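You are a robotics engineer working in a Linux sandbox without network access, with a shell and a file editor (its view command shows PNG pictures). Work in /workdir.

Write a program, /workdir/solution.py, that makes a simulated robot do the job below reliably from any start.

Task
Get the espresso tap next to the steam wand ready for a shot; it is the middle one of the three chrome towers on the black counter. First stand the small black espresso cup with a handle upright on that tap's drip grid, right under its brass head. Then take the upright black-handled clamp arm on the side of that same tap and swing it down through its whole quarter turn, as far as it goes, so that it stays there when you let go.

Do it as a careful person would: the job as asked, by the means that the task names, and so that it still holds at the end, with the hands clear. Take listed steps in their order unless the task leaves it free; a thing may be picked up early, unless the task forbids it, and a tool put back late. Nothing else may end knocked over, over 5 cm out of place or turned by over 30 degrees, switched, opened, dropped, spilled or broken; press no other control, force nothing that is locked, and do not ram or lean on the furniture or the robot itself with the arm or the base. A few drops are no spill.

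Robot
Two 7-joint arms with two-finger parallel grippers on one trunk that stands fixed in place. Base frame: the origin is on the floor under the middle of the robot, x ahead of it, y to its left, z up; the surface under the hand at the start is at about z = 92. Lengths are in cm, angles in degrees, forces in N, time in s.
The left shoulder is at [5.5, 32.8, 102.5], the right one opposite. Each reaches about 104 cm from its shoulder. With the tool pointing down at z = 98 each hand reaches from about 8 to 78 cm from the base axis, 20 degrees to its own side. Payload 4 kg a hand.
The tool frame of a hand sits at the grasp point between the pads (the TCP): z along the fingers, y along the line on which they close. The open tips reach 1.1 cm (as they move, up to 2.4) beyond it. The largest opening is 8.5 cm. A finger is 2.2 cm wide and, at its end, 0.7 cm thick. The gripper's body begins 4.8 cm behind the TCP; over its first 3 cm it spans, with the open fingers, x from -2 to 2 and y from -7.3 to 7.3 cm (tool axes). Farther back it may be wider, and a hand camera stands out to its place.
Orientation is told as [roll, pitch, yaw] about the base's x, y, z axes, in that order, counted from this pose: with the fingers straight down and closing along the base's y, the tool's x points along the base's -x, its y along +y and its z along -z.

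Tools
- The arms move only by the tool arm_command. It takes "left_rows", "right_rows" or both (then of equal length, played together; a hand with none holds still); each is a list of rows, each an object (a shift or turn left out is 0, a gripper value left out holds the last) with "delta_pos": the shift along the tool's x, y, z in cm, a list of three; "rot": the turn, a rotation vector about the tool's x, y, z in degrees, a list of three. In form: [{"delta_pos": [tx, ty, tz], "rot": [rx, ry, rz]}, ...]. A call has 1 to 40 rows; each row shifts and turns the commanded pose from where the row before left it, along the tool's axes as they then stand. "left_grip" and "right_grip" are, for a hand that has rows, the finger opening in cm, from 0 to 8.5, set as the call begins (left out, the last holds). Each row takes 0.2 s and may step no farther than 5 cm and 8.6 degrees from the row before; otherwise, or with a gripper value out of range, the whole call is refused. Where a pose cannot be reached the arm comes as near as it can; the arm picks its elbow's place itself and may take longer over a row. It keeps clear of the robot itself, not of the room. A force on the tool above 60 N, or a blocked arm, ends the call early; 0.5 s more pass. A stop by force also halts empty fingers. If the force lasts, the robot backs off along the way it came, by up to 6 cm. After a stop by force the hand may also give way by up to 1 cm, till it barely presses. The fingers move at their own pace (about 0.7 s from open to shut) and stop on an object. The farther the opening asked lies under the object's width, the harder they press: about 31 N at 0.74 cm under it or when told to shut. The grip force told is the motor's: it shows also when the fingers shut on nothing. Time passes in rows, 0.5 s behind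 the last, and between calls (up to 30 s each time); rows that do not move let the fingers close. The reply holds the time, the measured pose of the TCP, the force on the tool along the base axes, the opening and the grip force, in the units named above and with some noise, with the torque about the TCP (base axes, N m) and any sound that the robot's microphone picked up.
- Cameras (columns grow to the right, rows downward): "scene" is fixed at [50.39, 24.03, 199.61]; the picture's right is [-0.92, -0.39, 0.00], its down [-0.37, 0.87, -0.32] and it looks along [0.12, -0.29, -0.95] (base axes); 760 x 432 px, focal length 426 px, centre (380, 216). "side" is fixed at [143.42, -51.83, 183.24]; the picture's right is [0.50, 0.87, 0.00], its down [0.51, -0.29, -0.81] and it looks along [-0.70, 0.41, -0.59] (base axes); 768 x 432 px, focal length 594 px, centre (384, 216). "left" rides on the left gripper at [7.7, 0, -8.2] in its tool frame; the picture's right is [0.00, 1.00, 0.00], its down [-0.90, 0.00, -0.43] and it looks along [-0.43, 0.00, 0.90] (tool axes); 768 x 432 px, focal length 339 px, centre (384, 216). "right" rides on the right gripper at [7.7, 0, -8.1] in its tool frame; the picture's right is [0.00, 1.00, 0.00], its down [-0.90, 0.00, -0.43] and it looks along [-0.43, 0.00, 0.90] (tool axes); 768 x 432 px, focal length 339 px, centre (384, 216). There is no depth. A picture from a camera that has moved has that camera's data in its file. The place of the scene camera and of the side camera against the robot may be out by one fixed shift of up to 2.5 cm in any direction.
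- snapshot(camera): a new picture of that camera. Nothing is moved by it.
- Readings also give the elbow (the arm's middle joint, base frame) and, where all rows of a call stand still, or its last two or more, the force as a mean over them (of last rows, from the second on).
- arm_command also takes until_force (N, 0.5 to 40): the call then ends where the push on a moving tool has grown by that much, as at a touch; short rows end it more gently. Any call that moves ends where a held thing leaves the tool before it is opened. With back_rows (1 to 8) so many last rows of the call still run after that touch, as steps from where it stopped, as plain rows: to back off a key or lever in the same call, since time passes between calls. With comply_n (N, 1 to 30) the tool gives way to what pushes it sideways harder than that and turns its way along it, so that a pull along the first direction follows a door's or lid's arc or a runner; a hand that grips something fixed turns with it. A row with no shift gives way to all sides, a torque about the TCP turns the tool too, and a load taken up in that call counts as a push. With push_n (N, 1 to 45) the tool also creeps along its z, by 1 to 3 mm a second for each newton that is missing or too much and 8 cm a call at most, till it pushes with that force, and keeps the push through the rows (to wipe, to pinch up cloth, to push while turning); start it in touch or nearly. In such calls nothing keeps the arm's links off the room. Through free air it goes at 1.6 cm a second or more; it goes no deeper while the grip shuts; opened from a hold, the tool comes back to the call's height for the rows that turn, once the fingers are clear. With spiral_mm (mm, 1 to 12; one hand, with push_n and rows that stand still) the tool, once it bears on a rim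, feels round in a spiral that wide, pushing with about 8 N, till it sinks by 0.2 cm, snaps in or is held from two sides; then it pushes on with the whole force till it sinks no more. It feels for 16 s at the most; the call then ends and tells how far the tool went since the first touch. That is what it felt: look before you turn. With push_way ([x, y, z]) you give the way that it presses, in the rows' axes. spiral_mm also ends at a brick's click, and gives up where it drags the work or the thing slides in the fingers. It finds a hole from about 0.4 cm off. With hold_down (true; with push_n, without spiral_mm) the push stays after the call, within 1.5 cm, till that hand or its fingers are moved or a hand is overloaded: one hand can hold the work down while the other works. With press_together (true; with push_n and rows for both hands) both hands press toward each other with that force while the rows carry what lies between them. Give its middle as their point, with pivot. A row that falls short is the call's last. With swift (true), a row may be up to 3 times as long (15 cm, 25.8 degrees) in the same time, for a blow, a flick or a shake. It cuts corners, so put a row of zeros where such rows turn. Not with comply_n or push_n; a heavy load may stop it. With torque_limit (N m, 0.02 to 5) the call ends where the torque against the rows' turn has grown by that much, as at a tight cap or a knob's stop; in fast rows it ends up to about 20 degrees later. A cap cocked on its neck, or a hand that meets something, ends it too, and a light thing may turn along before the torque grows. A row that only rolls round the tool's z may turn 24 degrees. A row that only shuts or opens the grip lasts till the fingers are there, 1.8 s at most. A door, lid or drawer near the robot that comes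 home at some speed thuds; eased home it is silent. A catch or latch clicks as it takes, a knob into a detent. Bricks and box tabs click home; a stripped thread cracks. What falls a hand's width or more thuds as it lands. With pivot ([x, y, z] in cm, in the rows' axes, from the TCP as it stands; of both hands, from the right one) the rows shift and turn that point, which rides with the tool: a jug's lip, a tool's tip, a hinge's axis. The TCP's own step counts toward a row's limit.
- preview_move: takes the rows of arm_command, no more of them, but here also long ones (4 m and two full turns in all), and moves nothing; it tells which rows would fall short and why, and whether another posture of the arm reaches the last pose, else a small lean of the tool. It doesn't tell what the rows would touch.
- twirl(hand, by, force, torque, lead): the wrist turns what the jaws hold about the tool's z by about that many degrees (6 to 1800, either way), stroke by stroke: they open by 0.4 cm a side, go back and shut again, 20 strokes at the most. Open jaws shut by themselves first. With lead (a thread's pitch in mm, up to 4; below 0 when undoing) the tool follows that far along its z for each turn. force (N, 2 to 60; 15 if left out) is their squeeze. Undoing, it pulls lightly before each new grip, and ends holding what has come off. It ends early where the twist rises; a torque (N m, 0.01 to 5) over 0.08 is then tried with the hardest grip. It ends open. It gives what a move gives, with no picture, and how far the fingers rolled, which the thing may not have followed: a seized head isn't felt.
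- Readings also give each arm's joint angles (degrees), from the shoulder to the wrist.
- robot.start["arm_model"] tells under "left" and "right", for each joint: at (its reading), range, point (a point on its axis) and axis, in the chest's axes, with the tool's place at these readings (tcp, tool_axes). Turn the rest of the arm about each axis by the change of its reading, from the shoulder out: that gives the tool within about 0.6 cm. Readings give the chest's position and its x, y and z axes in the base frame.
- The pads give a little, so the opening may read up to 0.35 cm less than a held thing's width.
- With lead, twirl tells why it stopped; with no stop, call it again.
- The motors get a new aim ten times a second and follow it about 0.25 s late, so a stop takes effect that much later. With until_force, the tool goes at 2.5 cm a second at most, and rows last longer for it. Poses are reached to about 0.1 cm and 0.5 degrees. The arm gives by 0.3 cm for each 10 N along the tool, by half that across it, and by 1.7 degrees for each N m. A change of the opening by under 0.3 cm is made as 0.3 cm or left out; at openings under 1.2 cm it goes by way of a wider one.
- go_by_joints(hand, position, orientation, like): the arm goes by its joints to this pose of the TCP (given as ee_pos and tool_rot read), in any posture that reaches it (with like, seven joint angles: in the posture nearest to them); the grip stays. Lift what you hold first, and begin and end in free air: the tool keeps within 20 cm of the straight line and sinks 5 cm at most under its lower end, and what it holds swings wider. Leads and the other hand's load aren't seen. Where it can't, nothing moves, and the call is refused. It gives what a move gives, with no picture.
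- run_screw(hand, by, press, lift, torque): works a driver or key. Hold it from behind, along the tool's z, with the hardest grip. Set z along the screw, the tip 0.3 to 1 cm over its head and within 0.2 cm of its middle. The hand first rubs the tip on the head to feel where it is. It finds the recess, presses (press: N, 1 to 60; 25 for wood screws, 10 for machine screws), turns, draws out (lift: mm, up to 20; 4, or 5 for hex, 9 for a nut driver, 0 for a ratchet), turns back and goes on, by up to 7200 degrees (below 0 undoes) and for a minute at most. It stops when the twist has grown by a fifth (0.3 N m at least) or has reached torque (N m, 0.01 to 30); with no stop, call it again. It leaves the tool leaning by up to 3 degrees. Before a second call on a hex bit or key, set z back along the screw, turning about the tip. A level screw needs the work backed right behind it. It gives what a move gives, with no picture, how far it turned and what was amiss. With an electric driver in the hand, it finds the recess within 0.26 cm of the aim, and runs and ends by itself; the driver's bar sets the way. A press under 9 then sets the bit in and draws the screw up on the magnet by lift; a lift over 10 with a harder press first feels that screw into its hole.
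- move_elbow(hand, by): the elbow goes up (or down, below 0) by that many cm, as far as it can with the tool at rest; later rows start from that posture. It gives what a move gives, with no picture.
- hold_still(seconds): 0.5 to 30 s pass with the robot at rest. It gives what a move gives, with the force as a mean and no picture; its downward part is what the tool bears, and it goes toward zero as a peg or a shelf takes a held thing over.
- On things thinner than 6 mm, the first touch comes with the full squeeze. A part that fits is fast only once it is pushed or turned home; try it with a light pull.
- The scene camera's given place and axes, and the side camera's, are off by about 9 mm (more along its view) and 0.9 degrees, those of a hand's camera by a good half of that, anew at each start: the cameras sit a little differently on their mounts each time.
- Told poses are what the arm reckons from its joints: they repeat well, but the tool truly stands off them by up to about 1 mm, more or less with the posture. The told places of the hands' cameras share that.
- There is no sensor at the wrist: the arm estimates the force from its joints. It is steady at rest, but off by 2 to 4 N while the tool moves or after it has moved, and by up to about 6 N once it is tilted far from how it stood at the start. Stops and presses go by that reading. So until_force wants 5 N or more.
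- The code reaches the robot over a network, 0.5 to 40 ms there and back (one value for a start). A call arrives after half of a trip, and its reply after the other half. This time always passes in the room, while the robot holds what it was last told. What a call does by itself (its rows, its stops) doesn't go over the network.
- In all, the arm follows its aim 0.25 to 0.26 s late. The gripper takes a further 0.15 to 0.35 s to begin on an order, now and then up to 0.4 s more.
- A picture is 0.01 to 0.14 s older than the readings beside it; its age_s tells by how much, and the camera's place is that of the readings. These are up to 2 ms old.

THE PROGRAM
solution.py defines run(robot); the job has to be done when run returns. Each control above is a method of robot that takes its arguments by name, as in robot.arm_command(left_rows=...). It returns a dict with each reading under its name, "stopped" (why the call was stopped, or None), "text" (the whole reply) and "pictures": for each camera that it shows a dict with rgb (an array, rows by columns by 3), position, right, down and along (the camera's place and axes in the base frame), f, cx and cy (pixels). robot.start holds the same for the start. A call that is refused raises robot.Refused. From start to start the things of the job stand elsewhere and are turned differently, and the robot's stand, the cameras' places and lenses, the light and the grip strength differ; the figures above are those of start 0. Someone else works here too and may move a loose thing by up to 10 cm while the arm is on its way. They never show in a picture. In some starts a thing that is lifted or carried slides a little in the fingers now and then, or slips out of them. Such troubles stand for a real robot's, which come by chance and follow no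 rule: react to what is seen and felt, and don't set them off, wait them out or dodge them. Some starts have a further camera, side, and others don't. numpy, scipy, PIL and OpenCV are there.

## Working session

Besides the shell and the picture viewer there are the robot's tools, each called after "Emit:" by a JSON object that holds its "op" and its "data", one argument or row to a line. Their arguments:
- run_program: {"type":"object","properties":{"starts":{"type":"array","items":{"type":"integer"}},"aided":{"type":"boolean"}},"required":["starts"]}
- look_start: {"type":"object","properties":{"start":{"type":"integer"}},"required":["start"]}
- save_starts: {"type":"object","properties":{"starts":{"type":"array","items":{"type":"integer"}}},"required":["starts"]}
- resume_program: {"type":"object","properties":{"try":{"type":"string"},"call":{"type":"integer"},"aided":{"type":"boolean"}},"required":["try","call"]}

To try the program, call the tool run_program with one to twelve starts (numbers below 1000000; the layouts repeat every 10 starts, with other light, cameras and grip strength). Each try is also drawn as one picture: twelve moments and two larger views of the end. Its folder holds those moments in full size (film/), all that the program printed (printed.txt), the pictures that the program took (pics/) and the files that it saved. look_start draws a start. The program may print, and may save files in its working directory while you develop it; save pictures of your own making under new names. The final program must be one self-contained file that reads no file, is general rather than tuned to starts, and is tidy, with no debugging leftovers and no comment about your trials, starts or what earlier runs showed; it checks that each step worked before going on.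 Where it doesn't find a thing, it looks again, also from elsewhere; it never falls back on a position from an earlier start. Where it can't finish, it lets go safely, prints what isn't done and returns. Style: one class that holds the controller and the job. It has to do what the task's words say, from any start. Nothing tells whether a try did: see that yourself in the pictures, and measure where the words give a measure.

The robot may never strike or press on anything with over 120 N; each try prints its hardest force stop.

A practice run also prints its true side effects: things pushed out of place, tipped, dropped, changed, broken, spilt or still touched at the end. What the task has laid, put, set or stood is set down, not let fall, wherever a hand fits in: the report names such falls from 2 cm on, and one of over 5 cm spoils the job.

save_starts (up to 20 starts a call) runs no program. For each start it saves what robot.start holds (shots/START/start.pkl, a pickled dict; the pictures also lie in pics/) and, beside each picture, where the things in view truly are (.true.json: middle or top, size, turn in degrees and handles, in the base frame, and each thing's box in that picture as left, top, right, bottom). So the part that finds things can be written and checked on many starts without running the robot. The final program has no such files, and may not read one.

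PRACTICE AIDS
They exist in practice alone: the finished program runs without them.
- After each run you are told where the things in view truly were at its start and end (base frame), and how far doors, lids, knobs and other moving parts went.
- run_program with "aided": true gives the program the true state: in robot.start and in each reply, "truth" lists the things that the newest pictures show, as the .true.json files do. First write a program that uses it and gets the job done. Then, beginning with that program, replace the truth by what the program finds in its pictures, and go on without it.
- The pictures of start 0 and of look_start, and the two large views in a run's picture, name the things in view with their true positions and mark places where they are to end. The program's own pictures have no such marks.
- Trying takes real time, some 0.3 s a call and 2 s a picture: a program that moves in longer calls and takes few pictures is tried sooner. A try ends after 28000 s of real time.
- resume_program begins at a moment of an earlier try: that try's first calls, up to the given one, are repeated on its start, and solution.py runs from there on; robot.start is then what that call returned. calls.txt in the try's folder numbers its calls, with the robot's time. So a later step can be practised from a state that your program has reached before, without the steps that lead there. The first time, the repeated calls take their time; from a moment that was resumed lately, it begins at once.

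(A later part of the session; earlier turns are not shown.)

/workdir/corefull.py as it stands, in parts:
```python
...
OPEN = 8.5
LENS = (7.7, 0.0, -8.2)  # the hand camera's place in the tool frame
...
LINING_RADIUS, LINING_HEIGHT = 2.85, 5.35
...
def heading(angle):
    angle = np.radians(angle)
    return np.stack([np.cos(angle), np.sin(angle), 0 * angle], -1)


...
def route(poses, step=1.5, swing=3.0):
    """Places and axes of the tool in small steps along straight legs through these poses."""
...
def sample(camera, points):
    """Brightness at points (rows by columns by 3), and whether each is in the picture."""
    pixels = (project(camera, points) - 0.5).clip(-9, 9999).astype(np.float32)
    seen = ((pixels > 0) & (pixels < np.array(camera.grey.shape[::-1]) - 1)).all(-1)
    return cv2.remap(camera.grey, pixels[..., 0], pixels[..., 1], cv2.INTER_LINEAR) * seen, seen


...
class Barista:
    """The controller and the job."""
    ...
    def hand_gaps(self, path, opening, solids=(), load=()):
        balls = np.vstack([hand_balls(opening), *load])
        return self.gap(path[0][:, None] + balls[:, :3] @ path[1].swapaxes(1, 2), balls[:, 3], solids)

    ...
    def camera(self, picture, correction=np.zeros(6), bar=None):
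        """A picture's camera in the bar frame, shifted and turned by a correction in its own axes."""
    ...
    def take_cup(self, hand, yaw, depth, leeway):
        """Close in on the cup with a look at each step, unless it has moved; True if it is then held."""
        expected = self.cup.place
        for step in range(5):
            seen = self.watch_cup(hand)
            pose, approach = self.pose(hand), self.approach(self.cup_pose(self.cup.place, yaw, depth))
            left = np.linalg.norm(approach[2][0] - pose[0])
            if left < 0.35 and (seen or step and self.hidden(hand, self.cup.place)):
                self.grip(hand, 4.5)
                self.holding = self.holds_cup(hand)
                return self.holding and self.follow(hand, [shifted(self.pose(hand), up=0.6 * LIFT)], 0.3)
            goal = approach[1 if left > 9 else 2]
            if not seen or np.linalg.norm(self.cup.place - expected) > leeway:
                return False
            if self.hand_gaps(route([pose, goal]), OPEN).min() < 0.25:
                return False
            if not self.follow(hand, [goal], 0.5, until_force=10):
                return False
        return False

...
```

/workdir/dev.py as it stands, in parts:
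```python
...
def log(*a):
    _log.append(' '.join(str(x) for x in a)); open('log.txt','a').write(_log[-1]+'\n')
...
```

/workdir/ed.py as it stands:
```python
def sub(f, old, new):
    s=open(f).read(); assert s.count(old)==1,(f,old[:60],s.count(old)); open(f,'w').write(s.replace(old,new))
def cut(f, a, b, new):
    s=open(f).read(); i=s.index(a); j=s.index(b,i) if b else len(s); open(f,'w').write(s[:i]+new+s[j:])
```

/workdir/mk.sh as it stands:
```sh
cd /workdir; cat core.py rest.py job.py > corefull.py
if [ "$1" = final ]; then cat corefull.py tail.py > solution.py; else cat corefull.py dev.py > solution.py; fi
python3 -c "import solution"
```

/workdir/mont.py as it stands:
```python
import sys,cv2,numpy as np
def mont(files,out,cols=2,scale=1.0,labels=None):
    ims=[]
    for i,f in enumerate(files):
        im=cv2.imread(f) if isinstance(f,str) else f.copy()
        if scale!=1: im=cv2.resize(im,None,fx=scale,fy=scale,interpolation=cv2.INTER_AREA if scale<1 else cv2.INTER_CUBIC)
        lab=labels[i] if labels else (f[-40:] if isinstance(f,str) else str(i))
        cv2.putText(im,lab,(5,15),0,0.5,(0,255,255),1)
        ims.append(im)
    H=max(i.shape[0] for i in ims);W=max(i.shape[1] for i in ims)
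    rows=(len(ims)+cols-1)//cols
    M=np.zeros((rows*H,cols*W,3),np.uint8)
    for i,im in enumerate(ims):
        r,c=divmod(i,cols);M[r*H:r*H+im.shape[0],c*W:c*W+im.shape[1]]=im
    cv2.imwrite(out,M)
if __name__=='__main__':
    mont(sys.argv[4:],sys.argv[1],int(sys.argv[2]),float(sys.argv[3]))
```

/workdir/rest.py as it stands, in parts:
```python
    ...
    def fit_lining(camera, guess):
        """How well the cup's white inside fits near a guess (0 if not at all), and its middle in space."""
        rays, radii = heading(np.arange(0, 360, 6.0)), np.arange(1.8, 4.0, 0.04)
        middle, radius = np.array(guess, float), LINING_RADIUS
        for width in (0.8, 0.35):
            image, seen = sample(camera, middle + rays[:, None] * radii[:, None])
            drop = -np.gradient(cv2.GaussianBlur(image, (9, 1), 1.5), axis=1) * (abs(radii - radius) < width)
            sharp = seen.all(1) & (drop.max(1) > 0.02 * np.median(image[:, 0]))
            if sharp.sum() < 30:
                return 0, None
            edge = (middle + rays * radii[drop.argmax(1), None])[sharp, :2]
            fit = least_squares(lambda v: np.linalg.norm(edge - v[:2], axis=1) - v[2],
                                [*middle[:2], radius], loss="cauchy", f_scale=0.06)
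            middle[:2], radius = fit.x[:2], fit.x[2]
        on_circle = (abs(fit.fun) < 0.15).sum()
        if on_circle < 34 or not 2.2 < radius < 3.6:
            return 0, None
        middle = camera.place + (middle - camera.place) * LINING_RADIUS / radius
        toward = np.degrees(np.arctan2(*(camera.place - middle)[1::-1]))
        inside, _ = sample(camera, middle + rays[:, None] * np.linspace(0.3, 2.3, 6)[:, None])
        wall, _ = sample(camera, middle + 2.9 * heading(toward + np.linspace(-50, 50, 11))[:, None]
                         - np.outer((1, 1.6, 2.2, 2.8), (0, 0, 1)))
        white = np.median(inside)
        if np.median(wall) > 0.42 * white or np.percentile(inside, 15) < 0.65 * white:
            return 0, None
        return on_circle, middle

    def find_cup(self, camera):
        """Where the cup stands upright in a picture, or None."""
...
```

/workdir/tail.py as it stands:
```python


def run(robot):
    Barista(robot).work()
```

Emit:
{"op": "run_program", "data": {
  "starts": [11,12,13],
  "aided": true
}}

```text
start 11: the program ran to its end; ended at 214 s after 137 calls; force stops 0; side effects: none; picture: runs/011_start11/film.png
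truly, at the start (base frame, cm): espresso cup middle [72.9, 58.7, 95.1], turned -142.0 degrees; right espresso tap drip tray top [73.0, 21.5, 92.3], turned -90.0 degrees; right espresso tap clamp lever middle [74.6, 15.3, 119.4], turned to 0.0 degrees (shut 0.0, open 85.0); steam wand cloth middle [60.5, -41.6, 92.5], its own corners [[67.6, -33.8, 92.3], [67.2, -34.0, 92.9], [67.1, -49.1, 92.8], [67.4, -48.9, 92.3]], 57% lying open; milk jug middle [61.5, -22.8, 97.0], turned -140.0 degrees; portafilter middle [41.5, 75.0, 93.6], turned -90.0 degrees; espresso grinder double dose key middle [45.6, 88.5, 111.5], slid to -0.0 (shut 0.0, open 0.4); espresso grinder single dose key middle [45.6, 95.5, 111.5], slid to -0.0 (shut 0.0, open 0.4); steam tower stop at dial middle [67.2, -10.0, 93.9], turned to 60.0 degrees (shut 0.0, open 120.0); saucer middle [76.0, -31.0, 95.5], turned 101.0 degrees; saucer middle [76.0, -31.0, 94.9], turned 65.0 degrees; saucer middle [76.0, -31.0, 94.2], turned 92.0 degrees; saucer middle [76.0, -31.0, 93.6], turned 111.0 degrees; hand tamper middle [59.7, 75.5, 96.5], turned 90.0 degrees; saucer middle [76.0, -31.0, 93.0], turned 67.0 degrees; espresso grinder hopper gate middle [54.1, 92.0, 124.0], slid to 0.0 (shut 0.0, open 3.0)
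truly, at the end (base frame, cm): espresso cup middle [71.9, 21.9, 95.1], turned 161.0 degrees; right espresso tap drip tray top [73.0, 21.5, 92.3], turned -90.0 degrees; right espresso tap clamp lever middle [71.1, 15.3, 117.4], turned to 85.0 degrees (shut 0.0, open 85.0); right espresso tap paddle middle [69.1, 21.5, 122.1], turned to 0.0 degrees (shut 0.0, open 50.0); steam wand middle [73.0, 2.0, 120.5], slid to 0.0 (shut 0.0, open 9.8); right espresso tap shower head middle [73.0, 21.5, 110.7], slid to 2.72 (shut 0.0, open 2.7); portafilter middle [66.8, 21.5, 106.1], turned -90.0 degrees; steam wand cloth middle [60.5, -41.6, 92.5], its own corners [[67.6, -33.8, 92.3], [67.2, -34.0, 92.9], [67.1, -49.1, 92.8], [67.4, -48.9, 92.3]], 57% lying open; steam tower valve middle [86.6, 0.0, 121.0], turned to 0.0 degrees (shut 0.0, open 45.0); milk jug middle [61.5, -22.8, 97.0], turned -140.0 degrees; steam tower stop at dial middle [67.2, -10.0, 93.9], turned to 60.0 degrees (shut 0.0, open 120.0); right espresso tap volume dial middle [67.2, 33.5, 93.9], turned to 60.0 degrees (shut 0.0, open 120.0); saucer middle [76.0, -31.0, 95.5], turned 101.0 degrees; left espresso tap clamp lever middle [74.6, 47.3, 119.4], turned to 0.0 degrees (shut 0.0, open 85.0); saucer middle [76.0, -31.0, 94.9], turned 65.0 degrees; saucer middle [76.0, -31.0, 94.2], turned 92.0 degrees
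truly, parts that move: right espresso tap clamp lever turns from 0 (shut) to 85 (open) degrees: 0 at the start, 0 to 85 on the way, 85 at the end; espresso grinder double dose key slides from 0 (shut) to 4 (open) mm: -0 at the start, -0 to -0 on the way, -0 at the end; espresso grinder single dose key slides from 0 (shut) to 4 (open) mm: -0 at the start, -0 to -0 on the way, -0 at the end; steam tower stop at dial turns from 0 (shut) to 120 (open) degrees: 60 at the start, 60 to 60 on the way, 60 at the end; espresso grinder hopper gate slides from 0 (shut) to 30 (open) mm: 0 at the start, 0 to 0 on the way, 0 at the end; left espresso tap paddle turns from 0 (shut) to 50 (open) degrees: 0 at the start, 0 to 0 on the way, 0 at the end; left espresso tap volume dial turns from 0 (shut) to 120 (open) degrees: 60 at the start, 60 to 60 on the way, 60 at the end; knock drawer slides from 0 (shut) to 312 (open) mm: 0 at the start, 0 to 0 on the way, 0 at the end
Done: the cup stands under the head and the clamp arm is down.

start 12: the program ran to its end; ended at 203 s after 136 calls; force stops 0; side effects: none; picture: runs/011_start12/film.png
truly, at the start (base frame, cm): espresso cup middle [77.7, 10.8, 95.1], turned 27.0 degrees; right espresso tap drip tray top [78.0, -23.5, 92.3], turned -90.0 degrees; right espresso tap clamp lever middle [79.6, -29.7, 119.4], turned to 0.0 degrees (shut 0.0, open 85.0); espresso grinder double dose key middle [50.6, 43.5, 111.5], slid to -0.0 (shut 0.0, open 0.4); portafilter middle [40.6, 30.0, 93.6], turned -90.0 degrees; espresso grinder single dose key middle [50.6, 50.5, 111.5], slid to -0.0 (shut 0.0, open 0.4); hand tamper middle [58.8, 30.5, 96.5], turned 90.0 degrees; espresso grinder hopper gate middle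 [59.1, 47.0, 124.0], slid to 0.0 (shut 0.0, open 3.0); knock drawer middle [48.8, 39.4, 78.2], slid to 0.0 (shut 0.0, open 31.2); right espresso tap paddle middle [74.1, -23.5, 122.1], turned to 0.0 degrees (shut 0.0, open 50.0); portafilter middle [71.8, -23.5, 106.1], turned -90.0 degrees; left espresso tap volume dial middle [72.2, 20.5, 93.9], turned to 60.0 degrees (shut 0.0, open 120.0); right espresso tap shower head middle [78.0, -23.5, 113.4], slid to 0.0 (shut 0.0, open 2.7); steam wand middle [78.0, -43.0, 120.5], slid to 0.0 (shut 0.0, open 9.8); top bar tool drawer middle [53.5, -39.0, 73.9], slid to 0.0 (shut 0.0, open 40.6)
truly, at the end (base frame, cm): espresso cup middle [79.3, -23.3, 95.1], turned 28.0 degrees; right espresso tap drip tray top [78.0, -23.5, 92.3], turned -90.0 degrees; right espresso tap clamp lever middle [76.1, -29.7, 117.4], turned to 85.0 degrees (shut 0.0, open 85.0); espresso grinder double dose key middle [50.6, 43.5, 111.5], slid to -0.0 (shut 0.0, open 0.4); right espresso tap paddle middle [74.1, -23.5, 122.1], turned to 0.0 degrees (shut 0.0, open 50.0); steam wand middle [78.0, -43.0, 120.5], slid to 0.0 (shut 0.0, open 9.8); portafilter middle [40.6, 30.0, 93.6], turned -90.0 degrees; espresso grinder single dose key middle [50.6, 50.5, 111.5], slid to -0.0 (shut 0.0, open 0.4); right espresso tap shower head middle [78.0, -23.5, 110.7], slid to 2.72 (shut 0.0, open 2.7); portafilter middle [71.8, -23.5, 106.1], turned -90.0 degrees; hand tamper middle [58.8, 30.5, 96.5], turned 90.0 degrees; espresso grinder hopper gate middle [59.1, 47.0, 124.0], slid to 0.0 (shut 0.0, open 3.0); steam tower valve middle [91.6, -45.0, 121.0], turned to 0.0 degrees (shut 0.0, open 45.0); steam tower stop at dial middle [72.2, -55.0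, 93.9], turned to 60.0 degrees (shut 0.0, open 120.0); right espresso tap volume dial middle [72.2, -11.5, 93.9], turned to 60.0 degrees (shut 0.0, open 120.0); knock drawer middle [48.8, 39.4, 78.2], slid to 0.0 (shut 0.0, open 31.2)
truly, parts that move: right espresso tap clamp lever turns from 0 (shut) to 85 (open) degrees: 0 at the start, 0 to 85 on the way, 85 at the end; espresso grinder double dose key slides from 0 (shut) to 4 (open) mm: -0 at the start, -0 to -0 on the way, -0 at the end; espresso grinder single dose key slides from 0 (shut) to 4 (open) mm: -0 at the start, -0 to -0 on the way, -0 at the end; espresso grinder hopper gate slides from 0 (shut) to 30 (open) mm: 0 at the start, 0 to 0 on the way, 0 at the end; knock drawer slides from 0 (shut) to 312 (open) mm: 0 at the start, 0 to 0 on the way, 0 at the end; right espresso tap paddle turns from 0 (shut) to 50 (open) degrees: 0 at the start, 0 to 0 on the way, 0 at the end; left espresso tap volume dial turns from 0 (shut) to 120 (open) degrees: 60 at the start, 60 to 60 on the way, 60 at the end; right espresso tap shower head slides from 0 (shut) to 27 (open) mm: 0 at the start, 0 to 27.2 on the way, 27.2 at the end
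Done: the cup stands under the head and the clamp arm is down.

start 13: the program ran to its end; ended at 151 s after 105 calls; force stops 0; side effects: none; picture: runs/011_start13/film.png
truly, at the start (base frame, cm): espresso cup middle [74.2, 43.8, 95.1], turned 74.0 degrees; right espresso tap drip tray top [78.0, 6.5, 92.3], turned -90.0 degrees; right espresso tap clamp lever middle [79.6, 0.3, 119.4], turned to 0.0 degrees (shut 0.0, open 85.0); milk jug middle [66.5, -37.8, 97.0], turned -140.0 degrees; left espresso tap paddle middle [74.1, 38.5, 122.1], turned to 0.0 degrees (shut 0.0, open 50.0); steam tower stop at dial middle [72.2, -25.0, 93.9], turned to 60.0 degrees (shut 0.0, open 120.0); left espresso tap shower head middle [78.0, 38.5, 113.4], slid to 0.0 (shut 0.0, open 2.7); steam wand cloth middle [65.5, -56.6, 92.5], its own corners [[72.6, -48.8, 92.3], [72.2, -49.0, 92.9], [72.1, -64.1, 92.8], [72.4, -63.9, 92.3]], 57% lying open; espresso grinder double dose key middle [50.6, 73.5, 111.5], slid to -0.0 (shut 0.0, open 0.4); right espresso tap volume dial middle [72.2, 18.5, 93.9], turned to 60.0 degrees (shut 0.0, open 120.0); left espresso tap clamp lever middle [79.6, 32.3, 119.4], turned to 0.0 degrees (shut 0.0, open 85.0); left espresso tap volume dial middle [72.2, 50.5, 93.9], turned to 60.0 degrees (shut 0.0, open 120.0)
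truly, at the end (base frame, cm): espresso cup middle [78.3, 7.5, 95.1], turned 70.0 degrees; right espresso tap drip tray top [78.0, 6.5, 92.3], turned -90.0 degrees; right espresso tap clamp lever middle [76.1, 0.3, 117.4], turned to 85.0 degrees (shut 0.0, open 85.0); right espresso tap paddle middle [74.1, 6.5, 122.1], turned to 0.0 degrees (shut 0.0, open 50.0); steam wand middle [78.0, -13.0, 120.5], slid to 0.0 (shut 0.0, open 9.8); right espresso tap shower head middle [78.0, 6.5, 110.7], slid to 2.72 (shut 0.0, open 2.7); portafilter middle [71.8, 6.5, 106.1], turned -90.0 degrees; steam tower valve middle [91.6, -15.0, 121.0], turned to 0.0 degrees (shut 0.0, open 45.0); steam tower stop at dial middle [72.2, -25.0, 93.9], turned to 60.0 degrees (shut 0.0, open 120.0); right espresso tap volume dial middle [72.2, 18.5, 93.9], turned to 60.0 degrees (shut 0.0, open 120.0); left espresso tap paddle middle [74.1, 38.5, 122.1], turned to 0.0 degrees (shut 0.0, open 50.0); milk jug middle [66.5, -37.8, 97.0], turned -140.0 degrees; left espresso tap shower head middle [78.0, 38.5, 113.4], slid to 0.0 (shut 0.0, open 2.7); espresso grinder double dose key middle [50.6, 73.5, 111.5], slid to -0.0 (shut 0.0, open 0.4); left espresso tap clamp lever middle [79.6, 32.3, 119.4], turned to 0.0 degrees (shut 0.0, open 85.0); left espresso tap volume dial middle [72.2, 50.5, 93.9], turned to 60.0 degrees (shut 0.0, open 120.0)
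truly, parts that move: right espresso tap clamp lever turns from 0 (shut) to 85 (open) degrees: 0 at the start, 0 to 85 on the way, 85 at the end; left espresso tap paddle turns from 0 (shut) to 50 (open) degrees: 0 at the start, 0 to 0 on the way, 0 at the end; steam tower stop at dial turns from 0 (shut) to 120 (open) degrees: 60 at the start, 60 to 60 on the way, 60 at the end; left espresso tap shower head slides from 0 (shut) to 27 (open) mm: 0 at the start, 0 to 0 on the way, 0 at the end; espresso grinder double dose key slides from 0 (shut) to 4 (open) mm: -0 at the start, -0 to -0 on the way, -0 at the end; right espresso tap volume dial turns from 0 (shut) to 120 (open) degrees: 60 at the start, 60 to 60 on the way, 60 at the end; left espresso tap clamp lever turns from 0 (shut) to 85 (open) degrees: 0 at the start, 0 to 0 on the way, 0 at the end; left espresso tap volume dial turns from 0 (shut) to 120 (open) degrees: 60 at the start, 60 to 60 on the way, 60 at the end
Done: the cup stands under the head and the clamp arm is down.
```

```bash
cd /workdir; cat > lg.py <<'EOF'
import sys,re
for f in sys.argv[1:]:
    print('==',f); out=[]; o=''
    for l in open(f+'/log.txt'):
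        l=l.strip()
        m=re.search(r' o([\d.]+) g',l)
        if m: o=m.group(1)
        if l.startswith('>> cup_slide'):
            v=re.findall(r'-?\d+\.\d*',l.split('t=')[0]); out.append(('(%s|%s)'%(','.join('%.1f'%float(x) for x in v),o)) if v else '(None|%s)'%o)
        elif l.startswith('CUP'): 
            v=re.findall(r'-?\d+\.\d*',l); out.append('C'+l.split()[1][0]+'['+','.join('%.1f'%float(x) for x in v[:2])+']')
        elif l.startswith('>>') and l.split()[1] not in ('view_from','travel','survey','find_bar','stand_cup','swing_lever','carry_cup','locate_cup'): out.append(re.sub(r" cpu=\S+|[{}']|np.float64",'',l[3:]).strip()+';')
        elif 'STOP' in l: out.append('STOP@z%s'%re.search(r'([\d.]+)\] F',l).group(1))
        elif 'REFUSED' in l or l.startswith('>> travel False'): out.append(l[:40]) if not out or out[-1][:10]!=l[:10] else 0
    print(' '.join(out))
EOF
python3 lg.py runs/011_start1*
```

```text
== runs/011_start11
CT[0.7,37.9] CF[0.7,37.9] CT[0.6,37.9] plan_cup yaw: 20, depth: 0.6 t=51; CT[0.8,37.9] CT[0.8,37.9] CT[0.9,37.9] take_cup True t=68; (0.0,-0.1,0.1|6.36) (-0.0,-0.0,0.1|6.36) (-0.0,-0.1,0.1|6.36) (-0.0,-0.1,0.1|6.36) (-0.1,-0.1,0.1|6.36) (-0.0,-0.0,0.1|6.36) (0.0,-0.1,0.1|6.36) (-0.1,-0.1,0.1|6.36) (-0.1,-0.0,0.1|6.36) (-0.1,-0.1,0.1|6.36) (-0.1,-0.1,0.1|6.36) (-0.1,-0.1,0.7|6.24) (-0.1,-0.1,0.7|6.24) (-0.1,-0.1,0.7|6.24) (-0.1,-0.1,0.7|6.24) (-0.1,-0.0,0.7|6.24) set_down None t=103; CT[-15.1,6.9] take_cup False t=103; CT[-15.3,7.0] plan_cup yaw: -35, depth: 0.2 t=106; CT[-15.3,7.0] CT[-15.3,7.0] CT[-15.0,6.9] take_cup True t=120; (0.4,-0.3,-0.1|6.36) (0.4,-0.3,-0.1|6.36) (0.4,-0.3,-0.1|6.36) (0.4,-0.4,-0.1|6.36) (None|6.36) STOP@z96.95 set_down None t=133; CT[-3.9,1.6] CT[-3.9,1.6] take_cup True t=138; (None|6.32) STOP@z96.75 set_down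 None t=144; CT[-2.2,0.9] take_cup True t=147; (0.0,0.0,0.0|6.36) STOP@z96.75 set_down None t=155; CT[0.0,0.0] plan_lever hold: (35, 30, 0.55) t=158 lever 0.0; take_lever True t=183 lever 0.0; pull_lever True t=196 lever 83.8; take_lever True t=208 lever 83.8;
== runs/011_start12
CT[-1.2,33.8] CT[-1.4,33.8] CT[-1.5,33.8] plan_cup yaw: 20, depth: 0.2 t=23; CT[-1.5,33.8] CT[-3.6,38.5] take_cup False t=32; CT[-3.7,38.5] plan_cup yaw: 5, depth: 0.6 t=35; CT[-3.7,38.5] CT[-3.7,38.5] CT[-3.5,38.5] take_cup True t=49; (0.2,-0.1,-0.1|6.32) (0.2,-0.1,-0.0|6.32) (0.1,-0.1,-0.0|6.32) (0.2,-0.2,-0.1|6.32) (0.1,-0.1,-0.0|6.32) (0.2,-0.2,-0.1|6.32) (0.1,-0.1,-0.0|6.32) (0.2,-0.1,-0.0|6.32) (0.2,-0.1,-0.0|6.32) (0.2,-0.1,-0.1|6.32) (0.2,-0.1,-0.1|6.32) (0.2,-0.1,-0.0|6.32) (0.1,-0.1,-0.1|6.32) (0.2,-0.1,-0.0|6.32) (0.1,-0.1,-0.0|6.32) (0.1,-0.1,-0.1|6.32) (0.2,-0.1,-0.1|6.32) (0.2,-0.1,-0.1|6.32) (0.2,-0.1,-0.1|6.32) (0.2,-0.1,-0.1|6.32) (0.1,-0.1,-0.1|6.32) (0.1,-0.1,-0.0|6.32) (0.1,-0.1,0.0|6.32) (0.1,-0.1,-0.0|6.32) (0.1,-0.1,-0.0|6.32) (0.2,-0.1,-0.1|6.32) (None|6.32) STOP@z96.9 set_down None t=101; CF[-2.5,-1.2] take_cup False t=101; CT[-2.5,-1.3] plan_cup yaw: -40, depth: 0.2 t=105; CT[-2.4,-1.3] CT[-2.4,-1.3] CT[-2.2,-1.4] take_cup True t=133; (0.0,0.0,0.0|6.27) STOP@z96.82 set_down None t=140; CT[0.3,-0.3] plan_lever hold: (35, 40, 0.7) t=144 lever 0.0; take_lever True t=171 lever 0.0; pull_lever True t=185 lever 84.9; take_lever True t=198 lever 84.9;
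== runs/011_start13
>> travel False t=0 cpu=0.0 CT[-4.2,36.2] >> travel False t=14 cpu=0.0 CT[-4.0,36.4] >> travel False t=21 cpu=0.0 CT[-4.1,36.2] plan_cup yaw: 40, depth: 0.2 t=28; CT[-4.1,36.2] CT[-4.1,36.2] CT[-4.0,36.2] take_cup True t=44; (0.0,0.0,0.0|6.09) (-0.0,-0.0,0.0|6.09) (0.0,0.0,0.0|6.09) (-0.0,0.0,0.0|6.09) (0.0,0.0,0.0|6.09) (-0.0,0.0,-0.0|6.09) (-0.0,0.0,0.0|6.09) (0.0,-0.0,0.0|6.09) (0.0,-0.0,-0.0|6.09) (-0.0,-0.0,0.0|6.09) (0.0,0.0,0.0|6.09) (0.1,0.0,-0.0|6.09) (0.0,0.0,-0.0|6.09) (0.0,0.0,-0.0|6.09) (0.1,0.0,-0.1|6.09) (0.1,0.0,-0.0|6.09) (0.1,0.0,-0.0|6.09) (0.0,0.0,0.0|6.09) (-0.0,0.0,-0.0|6.09) (0.0,0.0,-0.0|6.09) (0.0,0.0,-0.0|6.09) (0.0,0.0,-0.0|6.09) (0.1,0.1,-0.1|6.09) (0.1,0.0,-0.1|6.09) (0.1,0.0,-0.0|6.09) STOP@z96.88 set_down None t=93; CT[-0.1,-0.1] plan_lever hold: (35, 30, 0.55) t=96 lever 0.0; take_lever True t=118 lever 0.0; pull_lever True t=132 lever 85.2; take_lever True t=145 lever 85.2;
```

```bash
cd /workdir; ls runs/011_start11/pics/*left.png | xargs -n1 basename | tr '\n' ' '; echo; ls runs/011_start12/pics/*right.png | xargs -n1 basename | tr '\n' ' '; grep -n "" runs/011_start11/calls.txt | sed -n '85,118p' | awk '{printf "%s %s %s; ", $1,$2,$4}'; echo;  grep -n "" runs/011_start12/calls.txt | sed -n '80,100p' | awk '{printf "%s %s %s; ", $1,$2,$4}'
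```

```text
000_left.png 009_left.png 022_left.png 033_left.png 038_left.png 040_left.png 043_left.png 047_left.png 050_left.png 052_left.png 055_left.png 057_left.png 059_left.png 062_left.png 064_left.png 066_left.png 069_left.png 071_left.png 073_left.png 076_left.png 078_left.png 080_left.png 083_left.png 087_left.png 089_left.png 093_left.png 095_left.png 098_left.png 102_left.png 105_left.png 107_left.png 109_left.png 111_left.png 115_left.png 117_left.png 122_left.png 125_left.png 130_left.png 136_left.png 148_left.png 
000_right.png 009_right.png 014_right.png 018_right.png 022_right.png 024_right.png 027_right.png 030_right.png 033_right.png 035_right.png 040_right.png 042_right.png 045_right.png 047_right.png 049_right.png 051_right.png 054_right.png 056_right.png 058_right.png 061_right.png 063_right.png 065_right.png 068_right.png 070_right.png 072_right.png 075_right.png 077_right.png 079_right.png 082_right.png 084_right.png 086_right.png 089_right.png 091_right.png 093_right.png 096_right.png 098_right.png 100_right.png 104_right.png 107_right.png 117_right.png 120_right.png 122_right.png 127_right.png 133_right.png 146_right.png 85:85 123.0 snapshot; 86:86 124.6 arm_command; 87:87 124.6 snapshot; 88:88 126.2 arm_command; 89:89 126.2 snapshot; 90:90 127.8 arm_command; 91:91 127.8 snapshot; 92:92 130.8 arm_command; 93:93 132.7 arm_command; 94:94 132.8 snapshot; 95:95 134.1 arm_command; 96:96 134.1 snapshot; 97:97 136.4 arm_command; 98:98 137.5 arm_command; 99:99 138.8 arm_command; 100:100 138.9 snapshot; 101:101 142.1 arm_command; 102:102 143.8 arm_command; 103:103 143.9 snapshot; 104:104 146.2 arm_command; 105:105 147.4 arm_command; 106:106 148.9 arm_command; 107:107 148.9 snapshot; 108:108 149.7 arm_command; 109:109 152.9 arm_command; 110:110 154.8 arm_command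; 111:111 158.2 arm_command; 112:112 158.2 snapshot; 113:113 160.7 arm_command; 114:114 162.2 go_by_joints; 115:115 164.5 go_by_joints; 116:116 166.8 go_by_joints; 117:117 169.0 go_by_joints; 118:118 171.3 go_by_joints; 
80:80 92.7 snapshot; 81:81 94.4 arm_command; 82:82 94.4 snapshot; 83:83 96.1 arm_command; 84:84 96.1 snapshot; 85:85 99.3 arm_command; 86:86 101.2 arm_command; 87:87 101.2 snapshot; 88:88 104.7 arm_command; 89:89 104.7 snapshot; 90:90 108.7 go_by_joints; 91:91 111.3 go_by_joints; 92:92 113.9 go_by_joints; 93:93 116.5 go_by_joints; 94:94 118.3 go_by_joints; 95:95 120.4 go_by_joints; 96:96 121.4 hold_still; 97:97 121.4 snapshot; 98:98 125.0 arm_command; 99:99 125.0 snapshot; 100:100 128.7 arm_command; 
```

```bash
cd /workdir; A=runs/011_start11/pics; B=runs/011_start12/pics; python3 mont.py v/a.png 3 0.55 $A/109_left.png $A/111_left.png $A/122_left.png $A/130_left.png $B/098_right.png $B/100_right.png $B/104_right.png $B/127_right.png $B/133_right.png
```

```text
(no output)
```

View /workdir/v/a.png

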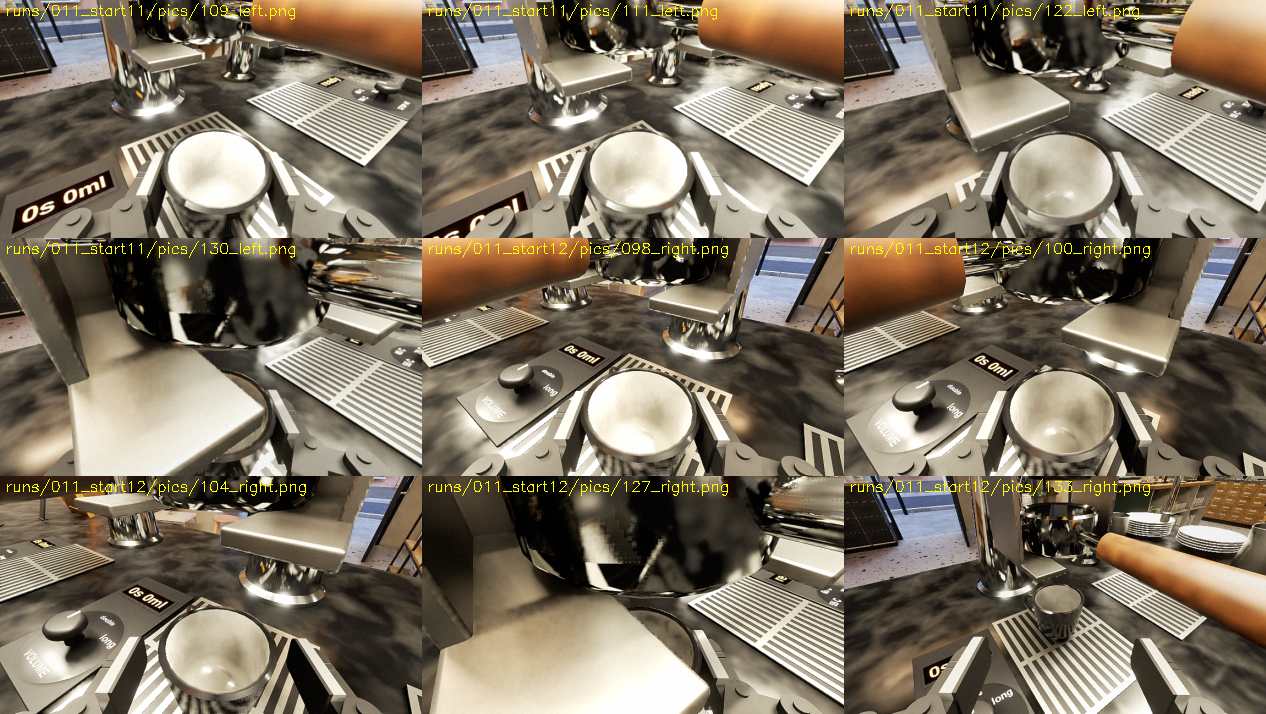

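```bash
cd /workdir; cat runs/011_start11/pics/111_left.json | head -c 600; echo; cat > fl.py <<'EOF'
from corefull import *
import json,re,sys,glob,pickle
from PIL import Image
np.set_printoptions(precision=2,suppress=True,linewidth=170)
def load(run,name):
    d=json.load(open(f'{run}/pics/{name}.json')); pic={k:(np.array(v) if isinstance(v,list) else v) for k,v in d.items()}
    pic['rgb']=np.array(Image.open(f'{run}/pics/{name}.png').convert('RGB'))
    l=[l for l in open(run+'/log.txt') if l.startswith('look')][-1]
    bar,mount=[np.array(x.split(),float) for x in re.findall(r'\[([^\]]*)\]',l)]
    b=Barista.__new__(Barista); b.bar=bar
    return b,b.camera(pic,mount),pic
def stats(camera,guess):
    rays, radii = heading(np.arange(0, 360, 6.0)), np.arange(1.8, 4.0, 0.04)
    middle, radius = np.array(guess, float), LINING_RADIUS
    for width in (0.8, 0.35):
        image, seen = sample(camera, middle + rays[:, None] * radii[:, None])
        drop = -np.gradient(cv2.GaussianBlur(image, (9, 1), 1.5), axis=1) * (abs(radii - radius) < width)
        sharp = seen.all(1) & (drop.max(1) > 0.02 * np.median(image[:, 0]))
        if sharp.sum()<10: return 'few'
        edge = (middle + rays * radii[drop.argmax(1), None])[sharp, :2]
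        fit = least_squares(lambda v: np.linalg.norm(edge - v[:2], axis=1) - v[2],[*middle[:2], radius], loss="cauchy", f_scale=0.06)
        middle[:2], radius = fit.x[:2], fit.x[2]
    on=(abs(fit.fun) < 0.15).sum()
    middle = camera.place + (middle - camera.place) * LINING_RADIUS / radius
    toward = np.degrees(np.arctan2(*(camera.place - middle)[1::-1]))
    inside, _ = sample(camera, middle + rays[:, None] * np.linspace(0.3, 2.3, 6)[:, None])
    wall, _ = sample(camera, middle + 2.9 * heading(toward + np.linspace(-50, 50, 11))[:, None]- np.outer((1, 1.6, 2.2, 2.8), (0, 0, 1)))
    rim,_=sample(camera, middle + rays[:, None] * np.linspace(2.95, 3.1, 3)[:, None])
    w=np.median(inside)
    return f'sharp {sharp.sum()} on {on} r {radius:.2f} white {w:.0f} wall {np.median(wall)/w:.2f} w25 {np.percentile(wall,25)/w:.2f} in15 {np.percentile(inside,15)/w:.2f} rim {np.median(rim.min(1))/w:.2f} d {middle-guess}'
if __name__=='__main__':
  for run,names,depth in (('runs/011_start11',['069_left','107_left','109_left','111_left','122_left','130_left'],.2),('runs/011_start12',['070_right','096_right','098_right','100_right','104_right','127_right'],.6)):
    for n in names:
        b,c,pic=load(run,n)
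        tool=c.axes@np.array([[0,1,0],[-.9,0,-.43],[-.43,0,.9]]); tcp=c.place-tool@LENS
        g=tcp+depth*tool[:,2]+(0,0,.95)
        if n=='104_right': g[2]=5.35
        print(n,g,stats(c,g))
EOF
python3 fl.py
```

```text
{"position": [62.69, 27.65, 106.62], "right": [-0.5754, -0.8179, -0.0013], "down": [-0.4622, 0.3265, -0.8245], "along": [0.6748, -0.4739, -0.5659], "f": 339.2, "cx": 384.0, "cy": 216.0, "age_s": 0.037}
069_left [-15.56  23.53   6.66] sharp 56 on 52 r 2.78 white 246 wall 0.12 w25 0.04 in15 0.91 rim 0.37 d [ 0.2  -0.42 -0.19]
107_left [-8.57  4.13  6.52] sharp 57 on 54 r 2.75 white 252 wall 0.21 w25 0.10 in15 0.97 rim 0.39 d [ 0.2  -0.52 -0.29]
109_left [-6.36  3.19  6.59] sharp 58 on 54 r 2.73 white 241 wall 0.30 w25 0.20 in15 0.92 rim 0.34 d [ 0.26 -0.56 -0.36]
111_left [-4.2   2.2   6.53] sharp 60 on 56 r 2.71 white 224 wall 0.43 w25 0.31 in15 0.92 rim 0.38 d [ 0.31 -0.59 -0.39]
122_left [-1.97  1.24  6.65] sharp 51 on 51 r 2.77 white 185 wall 0.46 w25 0.09 in15 0.89 rim 0.31 d [-0.12 -0.28 -0.23]
130_left [0.27 0.18 6.61] sharp 29 on 20 r 2.24 white 220 wall 0.61 w25 0.31 in15 0.94 rim 0.83 d [ 1.76 -1.87 -2.14]
070_right [-15.05  15.68   6.37] sharp 52 on 48 r 2.86 white 228 wall 0.11 w25 0.04 in15 0.89 rim 0.33 d [-0.3  -0.47  0.03]
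096_right [-7.24 -2.94  6.32] sharp 53 on 51 r 2.86 white 248 wall 0.26 w25 0.05 in15 0.95 rim 0.34 d [-0.18 -0.55  0.04]
098_right [-4.75 -1.88  6.36] sharp 53 on 53 r 2.84 white 225 wall 0.38 w25 0.21 in15 0.91 rim 0.29 d [-0.1  -0.5  -0.02]
100_right [-2.22 -0.73  6.33] sharp 53 on 52 r 2.84 white 176 wall 0.45 w25 0.23 in15 0.88 rim 0.29 d [-0.08 -0.5  -0.04]
104_right [-2.21 -0.71  5.35] sharp 53 on 52 r 2.83 white 183 wall 0.49 w25 0.10 in15 0.91 rim 0.30 d [-0.12 -0.49 -0.05]
127_right [ 1.2  -0.52  6.23] sharp 25 on 23 r 2.85 white 221 wall 1.13 w25 0.00 in15 0.49 rim 0.78 d [-0.65 -0.01  0.  ]
```

```bash
cd /workdir; python3 - <<'EOF'
from ed import *
sub('rest.py',"if np.median(wall) > 0.42 * white or np.percentile(inside, 15) < 0.65 * white:","if np.percentile(wall, 25) > 0.5 * white or np.percentile(inside, 15) < 0.65 * white:")
sub('job.py',"self.hand_gaps(route([pose, goal]), OPEN).min() < 0.25","self.hand_gaps(route([pose, goal]), OPEN)[1:].min() < 0.25")
EOF
sh mk.sh; cat > cf2.py <<'EOF'
from corefull import *
import pickle,glob,sys
np.set_printoptions(precision=2,suppress=True,linewidth=170)
b=Barista.__new__(Barista)
class Spy(Barista):
    hits=[]
    @staticmethod
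    def fit_lining(c,g):
        f,m=Barista.fit_lining(c,g)
        if f: Spy.hits.append((int(f),m))
        return f,m
b=Spy.__new__(Spy)
for f in sorted(glob.glob(sys.argv[1])):
    try: V=pickle.load(open(f,'rb'))
    except Exception as e: print(f,'?'); continue
    out=[]
    for v in V:
        if not isinstance(v,dict) or 'cam' not in v: continue
        c=v['cam']; c.grey=c.grey.astype(np.float32); Spy.hits.clear()
        p=b.find_cup(c)
        t=[t for t in v.get('truth') or [] if t['name']=='espresso cup']
        e='-'
        if t:
            tp=np.array(t[0]['centre'])-1.3*heading(t[0]['yaw'])-np.array([*np.round(v['bar'][:2]*2)/2,0])
        other=[h for h in Spy.hits if p is None or np.linalg.norm(h[1][:2]-p[:2])>1.5]
        out.append(('None' if p is None else '%.1f,%.1f'%tuple(p[:2]))+(' X%s'%other if other else ''))
    print(f,' | '.join(out))
EOF
python3 cf2.py 'runs/0*/views.pkl'
```

```text
runs/004_start2/views.pkl -1.3,33.8 | -1.5,33.8 | -1.3,33.9 X[(48, array([-19.41,  53.  ,   1.18]))] | -1.3,33.8 | -1.2,33.9 | -1.2,33.9 | -1.2,33.9 | -1.1,33.9 | 0.6,0.7 | -0.2,0.2 | None X[(47, array([-19.28,  54.3 ,   0.41]))] | 7.0,-0.9 | 7.0,-0.9 | None | None | None
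runs/007_start0/views.pkl 0.5,38.0 X[(49, array([-8.91, 53.48,  0.98]))] | 0.4,38.0 | 0.4,38.0 X[(38, array([-20.21,  50.71,   4.16]))]
runs/007_start1/views.pkl 0.6,37.9 | 0.8,37.9 | 0.8,38.0
runs/007_start3/views.pkl -4.1,36.1 X[(44, array([-5.53, 34.63,  6.15]))] | -4.1,36.2 | -4.1,36.2
runs/007_start4/views.pkl -3.1,35.2
runs/007_start5/views.pkl 2.1,32.7 | 2.0,32.6 | 2.0,32.6 | 2.0,32.6 | 2.0,32.6
runs/009_start10/views.pkl 0.4,38.0 X[(50, array([-8.84, 53.54,  0.94]))] | 0.5,38.0 | 0.3,37.9 | 0.4,38.0 | 0.6,38.0 | 0.6,38.0 | None | 0.2,0.1 | None X[(51, array([-8.55, 53.13,  1.33]))]
runs/009_start11/views.pkl 0.7,37.9 X[(40, array([-1.19, 37.31,  6.47]))] | None | 0.6,37.9 | 0.8,37.9 | 0.9,37.9 | None | 0.8,37.9 | 0.8,37.9 | 0.8,37.9 | 0.9,37.9 | None | None | None | None | None | None | None | None | None X[(38, array([-13.78,  51.39,   1.38]))] | None X[(40, array([-13.84,  52.12,   1.3 ]))]
runs/009_start16/views.pkl -4.7,27.9 X[(35, array([-0.25, 50.67,  5.03]))] | -4.6,27.8 X[(40, array([-5.63, 26.23,  5.92]))] | -4.7,27.9 | -4.8,28.0 | -4.8,28.0 | -4.7,27.9 | None | 0.3,-0.2 | None
runs/009_start17/views.pkl 2.4,31.3 X[(43, array([-21.17,  52.3 ,   1.39]))] | 2.3,31.2 | 2.2,31.2 | 2.2,31.2 | 2.2,31.2 | 2.2,31.3 | None | 0.2,0.0 | None X[(49, array([-20.8 ,  53.63,   0.97]))]
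runs/011_start11/views.pkl 0.7,37.9 X[(37, array([-1.15, 37.33,  6.44]))] | None | 0.6,37.9 | 0.8,37.9 | 0.9,37.9 | 0.9,37.9 | -15.1,6.9 | -15.3,7.0 | -15.3,7.0 | -15.3,7.0 | -15.0,6.9 | -3.9,1.6 | -3.9,1.6 | -2.2,0.9 | 0.0,0.0 | None X[(40, array([-13.2 ,  53.17,   1.21]))]
runs/011_start12/views.pkl -1.2,33.8 | -1.4,33.8 | -1.5,33.8 | -1.5,33.8 | -3.6,38.5 | -3.7,38.5 | -3.7,38.5 X[(39, array([-4.69, 43.93,  2.75]))] | -3.7,38.5 | -3.5,38.6 | -2.4,-1.0 | -2.5,-1.3 | -2.4,-1.3 | -2.4,-1.3 | -2.2,-1.4 | 0.3,-0.3 | None X[(50, array([-19.27,  54.2 ,   0.48]))]
runs/011_start13/views.pkl -4.2,36.2 | -4.0,36.4 | -4.1,36.2 | -4.1,36.2 | -4.1,36.2 X[(39, array([-5.56, 49.75,  4.62]))] | -4.0,36.2 X[(36, array([20.49, 39.19,  3.88]))] | -0.1,-0.1 | None
```

```bash
cd /workdir; python3 - <<'EOF'
from ed import *
sub('rest.py',"if np.percentile(wall, 25) > 0.5 * white or np.percentile(inside, 15) < 0.65 * white:","if np.median(wall) > (0.75 if on_circle > 44 else 0.42) * white or np.percentile(inside, 15) < 0.65 * white:")
EOF
sh mk.sh; python3 cf2.py 'runs/0*/views.pkl' | grep -o "X\[[^|]*" ; python3 - <<'EOF'
import json,glob,numpy as np,collections
L=[(73,-8.5),(73,21.5),(78,-23.5),(78,6.5),(68,-23.5),(68,46.5),(73,31.5),(73,31.5),(78,26.5),(73,-38.5)]
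D=collections.defaultdict(dict)
for s in range(10):
    for f in glob.glob(f'/workdir/shots/{s}/**/*.true.json',recursive=True):
        j=json.load(open(f)); j=j if isinstance(j,list) else j.get('things',j)
        for t in j:
            c=t.get('centre') or t.get('top') or t.get('middle')
            if c is None: continue
            D[t['name']][s]=(round(c[0]-L[s][0],1),round(c[1]-L[s][1],1),round(c[2]-92.3,1),t.get('size'))
for n,d in D.items():
    if 'tap' in n or 'steam t' in n: continue
    print(n,sorted({v[:3] for v in d.values()})[:11],list(d.values())[0][3])
EOF
```

```text
X[(48, array([-19.41,  53.  ,   1.18]))] 
X[(47, array([-19.28,  54.3 ,   0.41]))] 
X[(49, array([-8.91, 53.48,  0.98]))] 
X[(38, array([-20.21,  50.71,   4.16]))]
X[(44, array([-5.53, 34.63,  6.15]))] 
X[(50, array([-8.84, 53.54,  0.94]))] 
X[(51, array([-8.55, 53.13,  1.33]))]
X[(40, array([-1.19, 37.31,  6.47]))] 
X[(35, array([-0.25, 50.67,  5.03]))] 
X[(40, array([-5.63, 26.23,  5.92]))] 
X[(49, array([-20.8 ,  53.63,   0.97]))]
X[(37, array([-1.15, 37.33,  6.44]))] 
X[(40, array([-13.2 ,  53.17,   1.21]))]
X[(50, array([-19.27,  54.2 ,   0.48]))]
X[(39, array([-5.56, 49.75,  4.62]))] 
X[(36, array([20.49, 39.19,  3.88]))] 
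espresso cup [(-5.1, 28.9, 2.8), (-4.5, 33.0, 2.8), (-4.1, 35.3, 2.8), (-3.8, 37.3, 2.8), (-0.3, 34.3, 2.8), (-0.1, 37.2, 2.8), (0.0, 34.9, 2.8), (0.1, 36.9, 2.8), (2.1, 32.3, 2.8), (3.1, 32.7, 2.8)] [8.7, 6.1, 5.5]
portafilter [(-39.1, 53.5, 1.3), (-35.8, 53.5, 1.3), (-31.5, 53.5, 1.3), (-6.2, 0.0, 13.8)] [8.6, 19.6, 3.2]
hand tamper [(-20.9, 54.0, 4.2), (-19.2, 54.0, 4.2), (-13.3, 54.0, 4.2), (-8.6, 54.0, 4.2), (-2.0, 57.7, 4.2), (1.7, 54.0, 4.2)] [5.7, 5.7, 9.0]
espresso grinder hopper gate [(-18.9, 70.5, 31.7)] None
milk jug [(-11.5, -44.3, 4.7)] [12.4, 8.5, 10.0]
steam wand [(0.0, -19.5, 28.2)] None
steam wand cloth [(-12.5, -63.1, 0.2)] None
saucer [(3.0, -52.5, 0.7), (3.0, -52.5, 1.9)] [15.0, 14.8, 2.0]
knock drawer [(-29.2, 62.9, -14.1)] None
top bar tool drawer [(-24.5, -15.5, -18.4)] None
espresso grinder double dose key [(-27.4, 67.0, 19.2)] None
espresso grinder single dose key [(-27.4, 74.0, 19.2)] None
```

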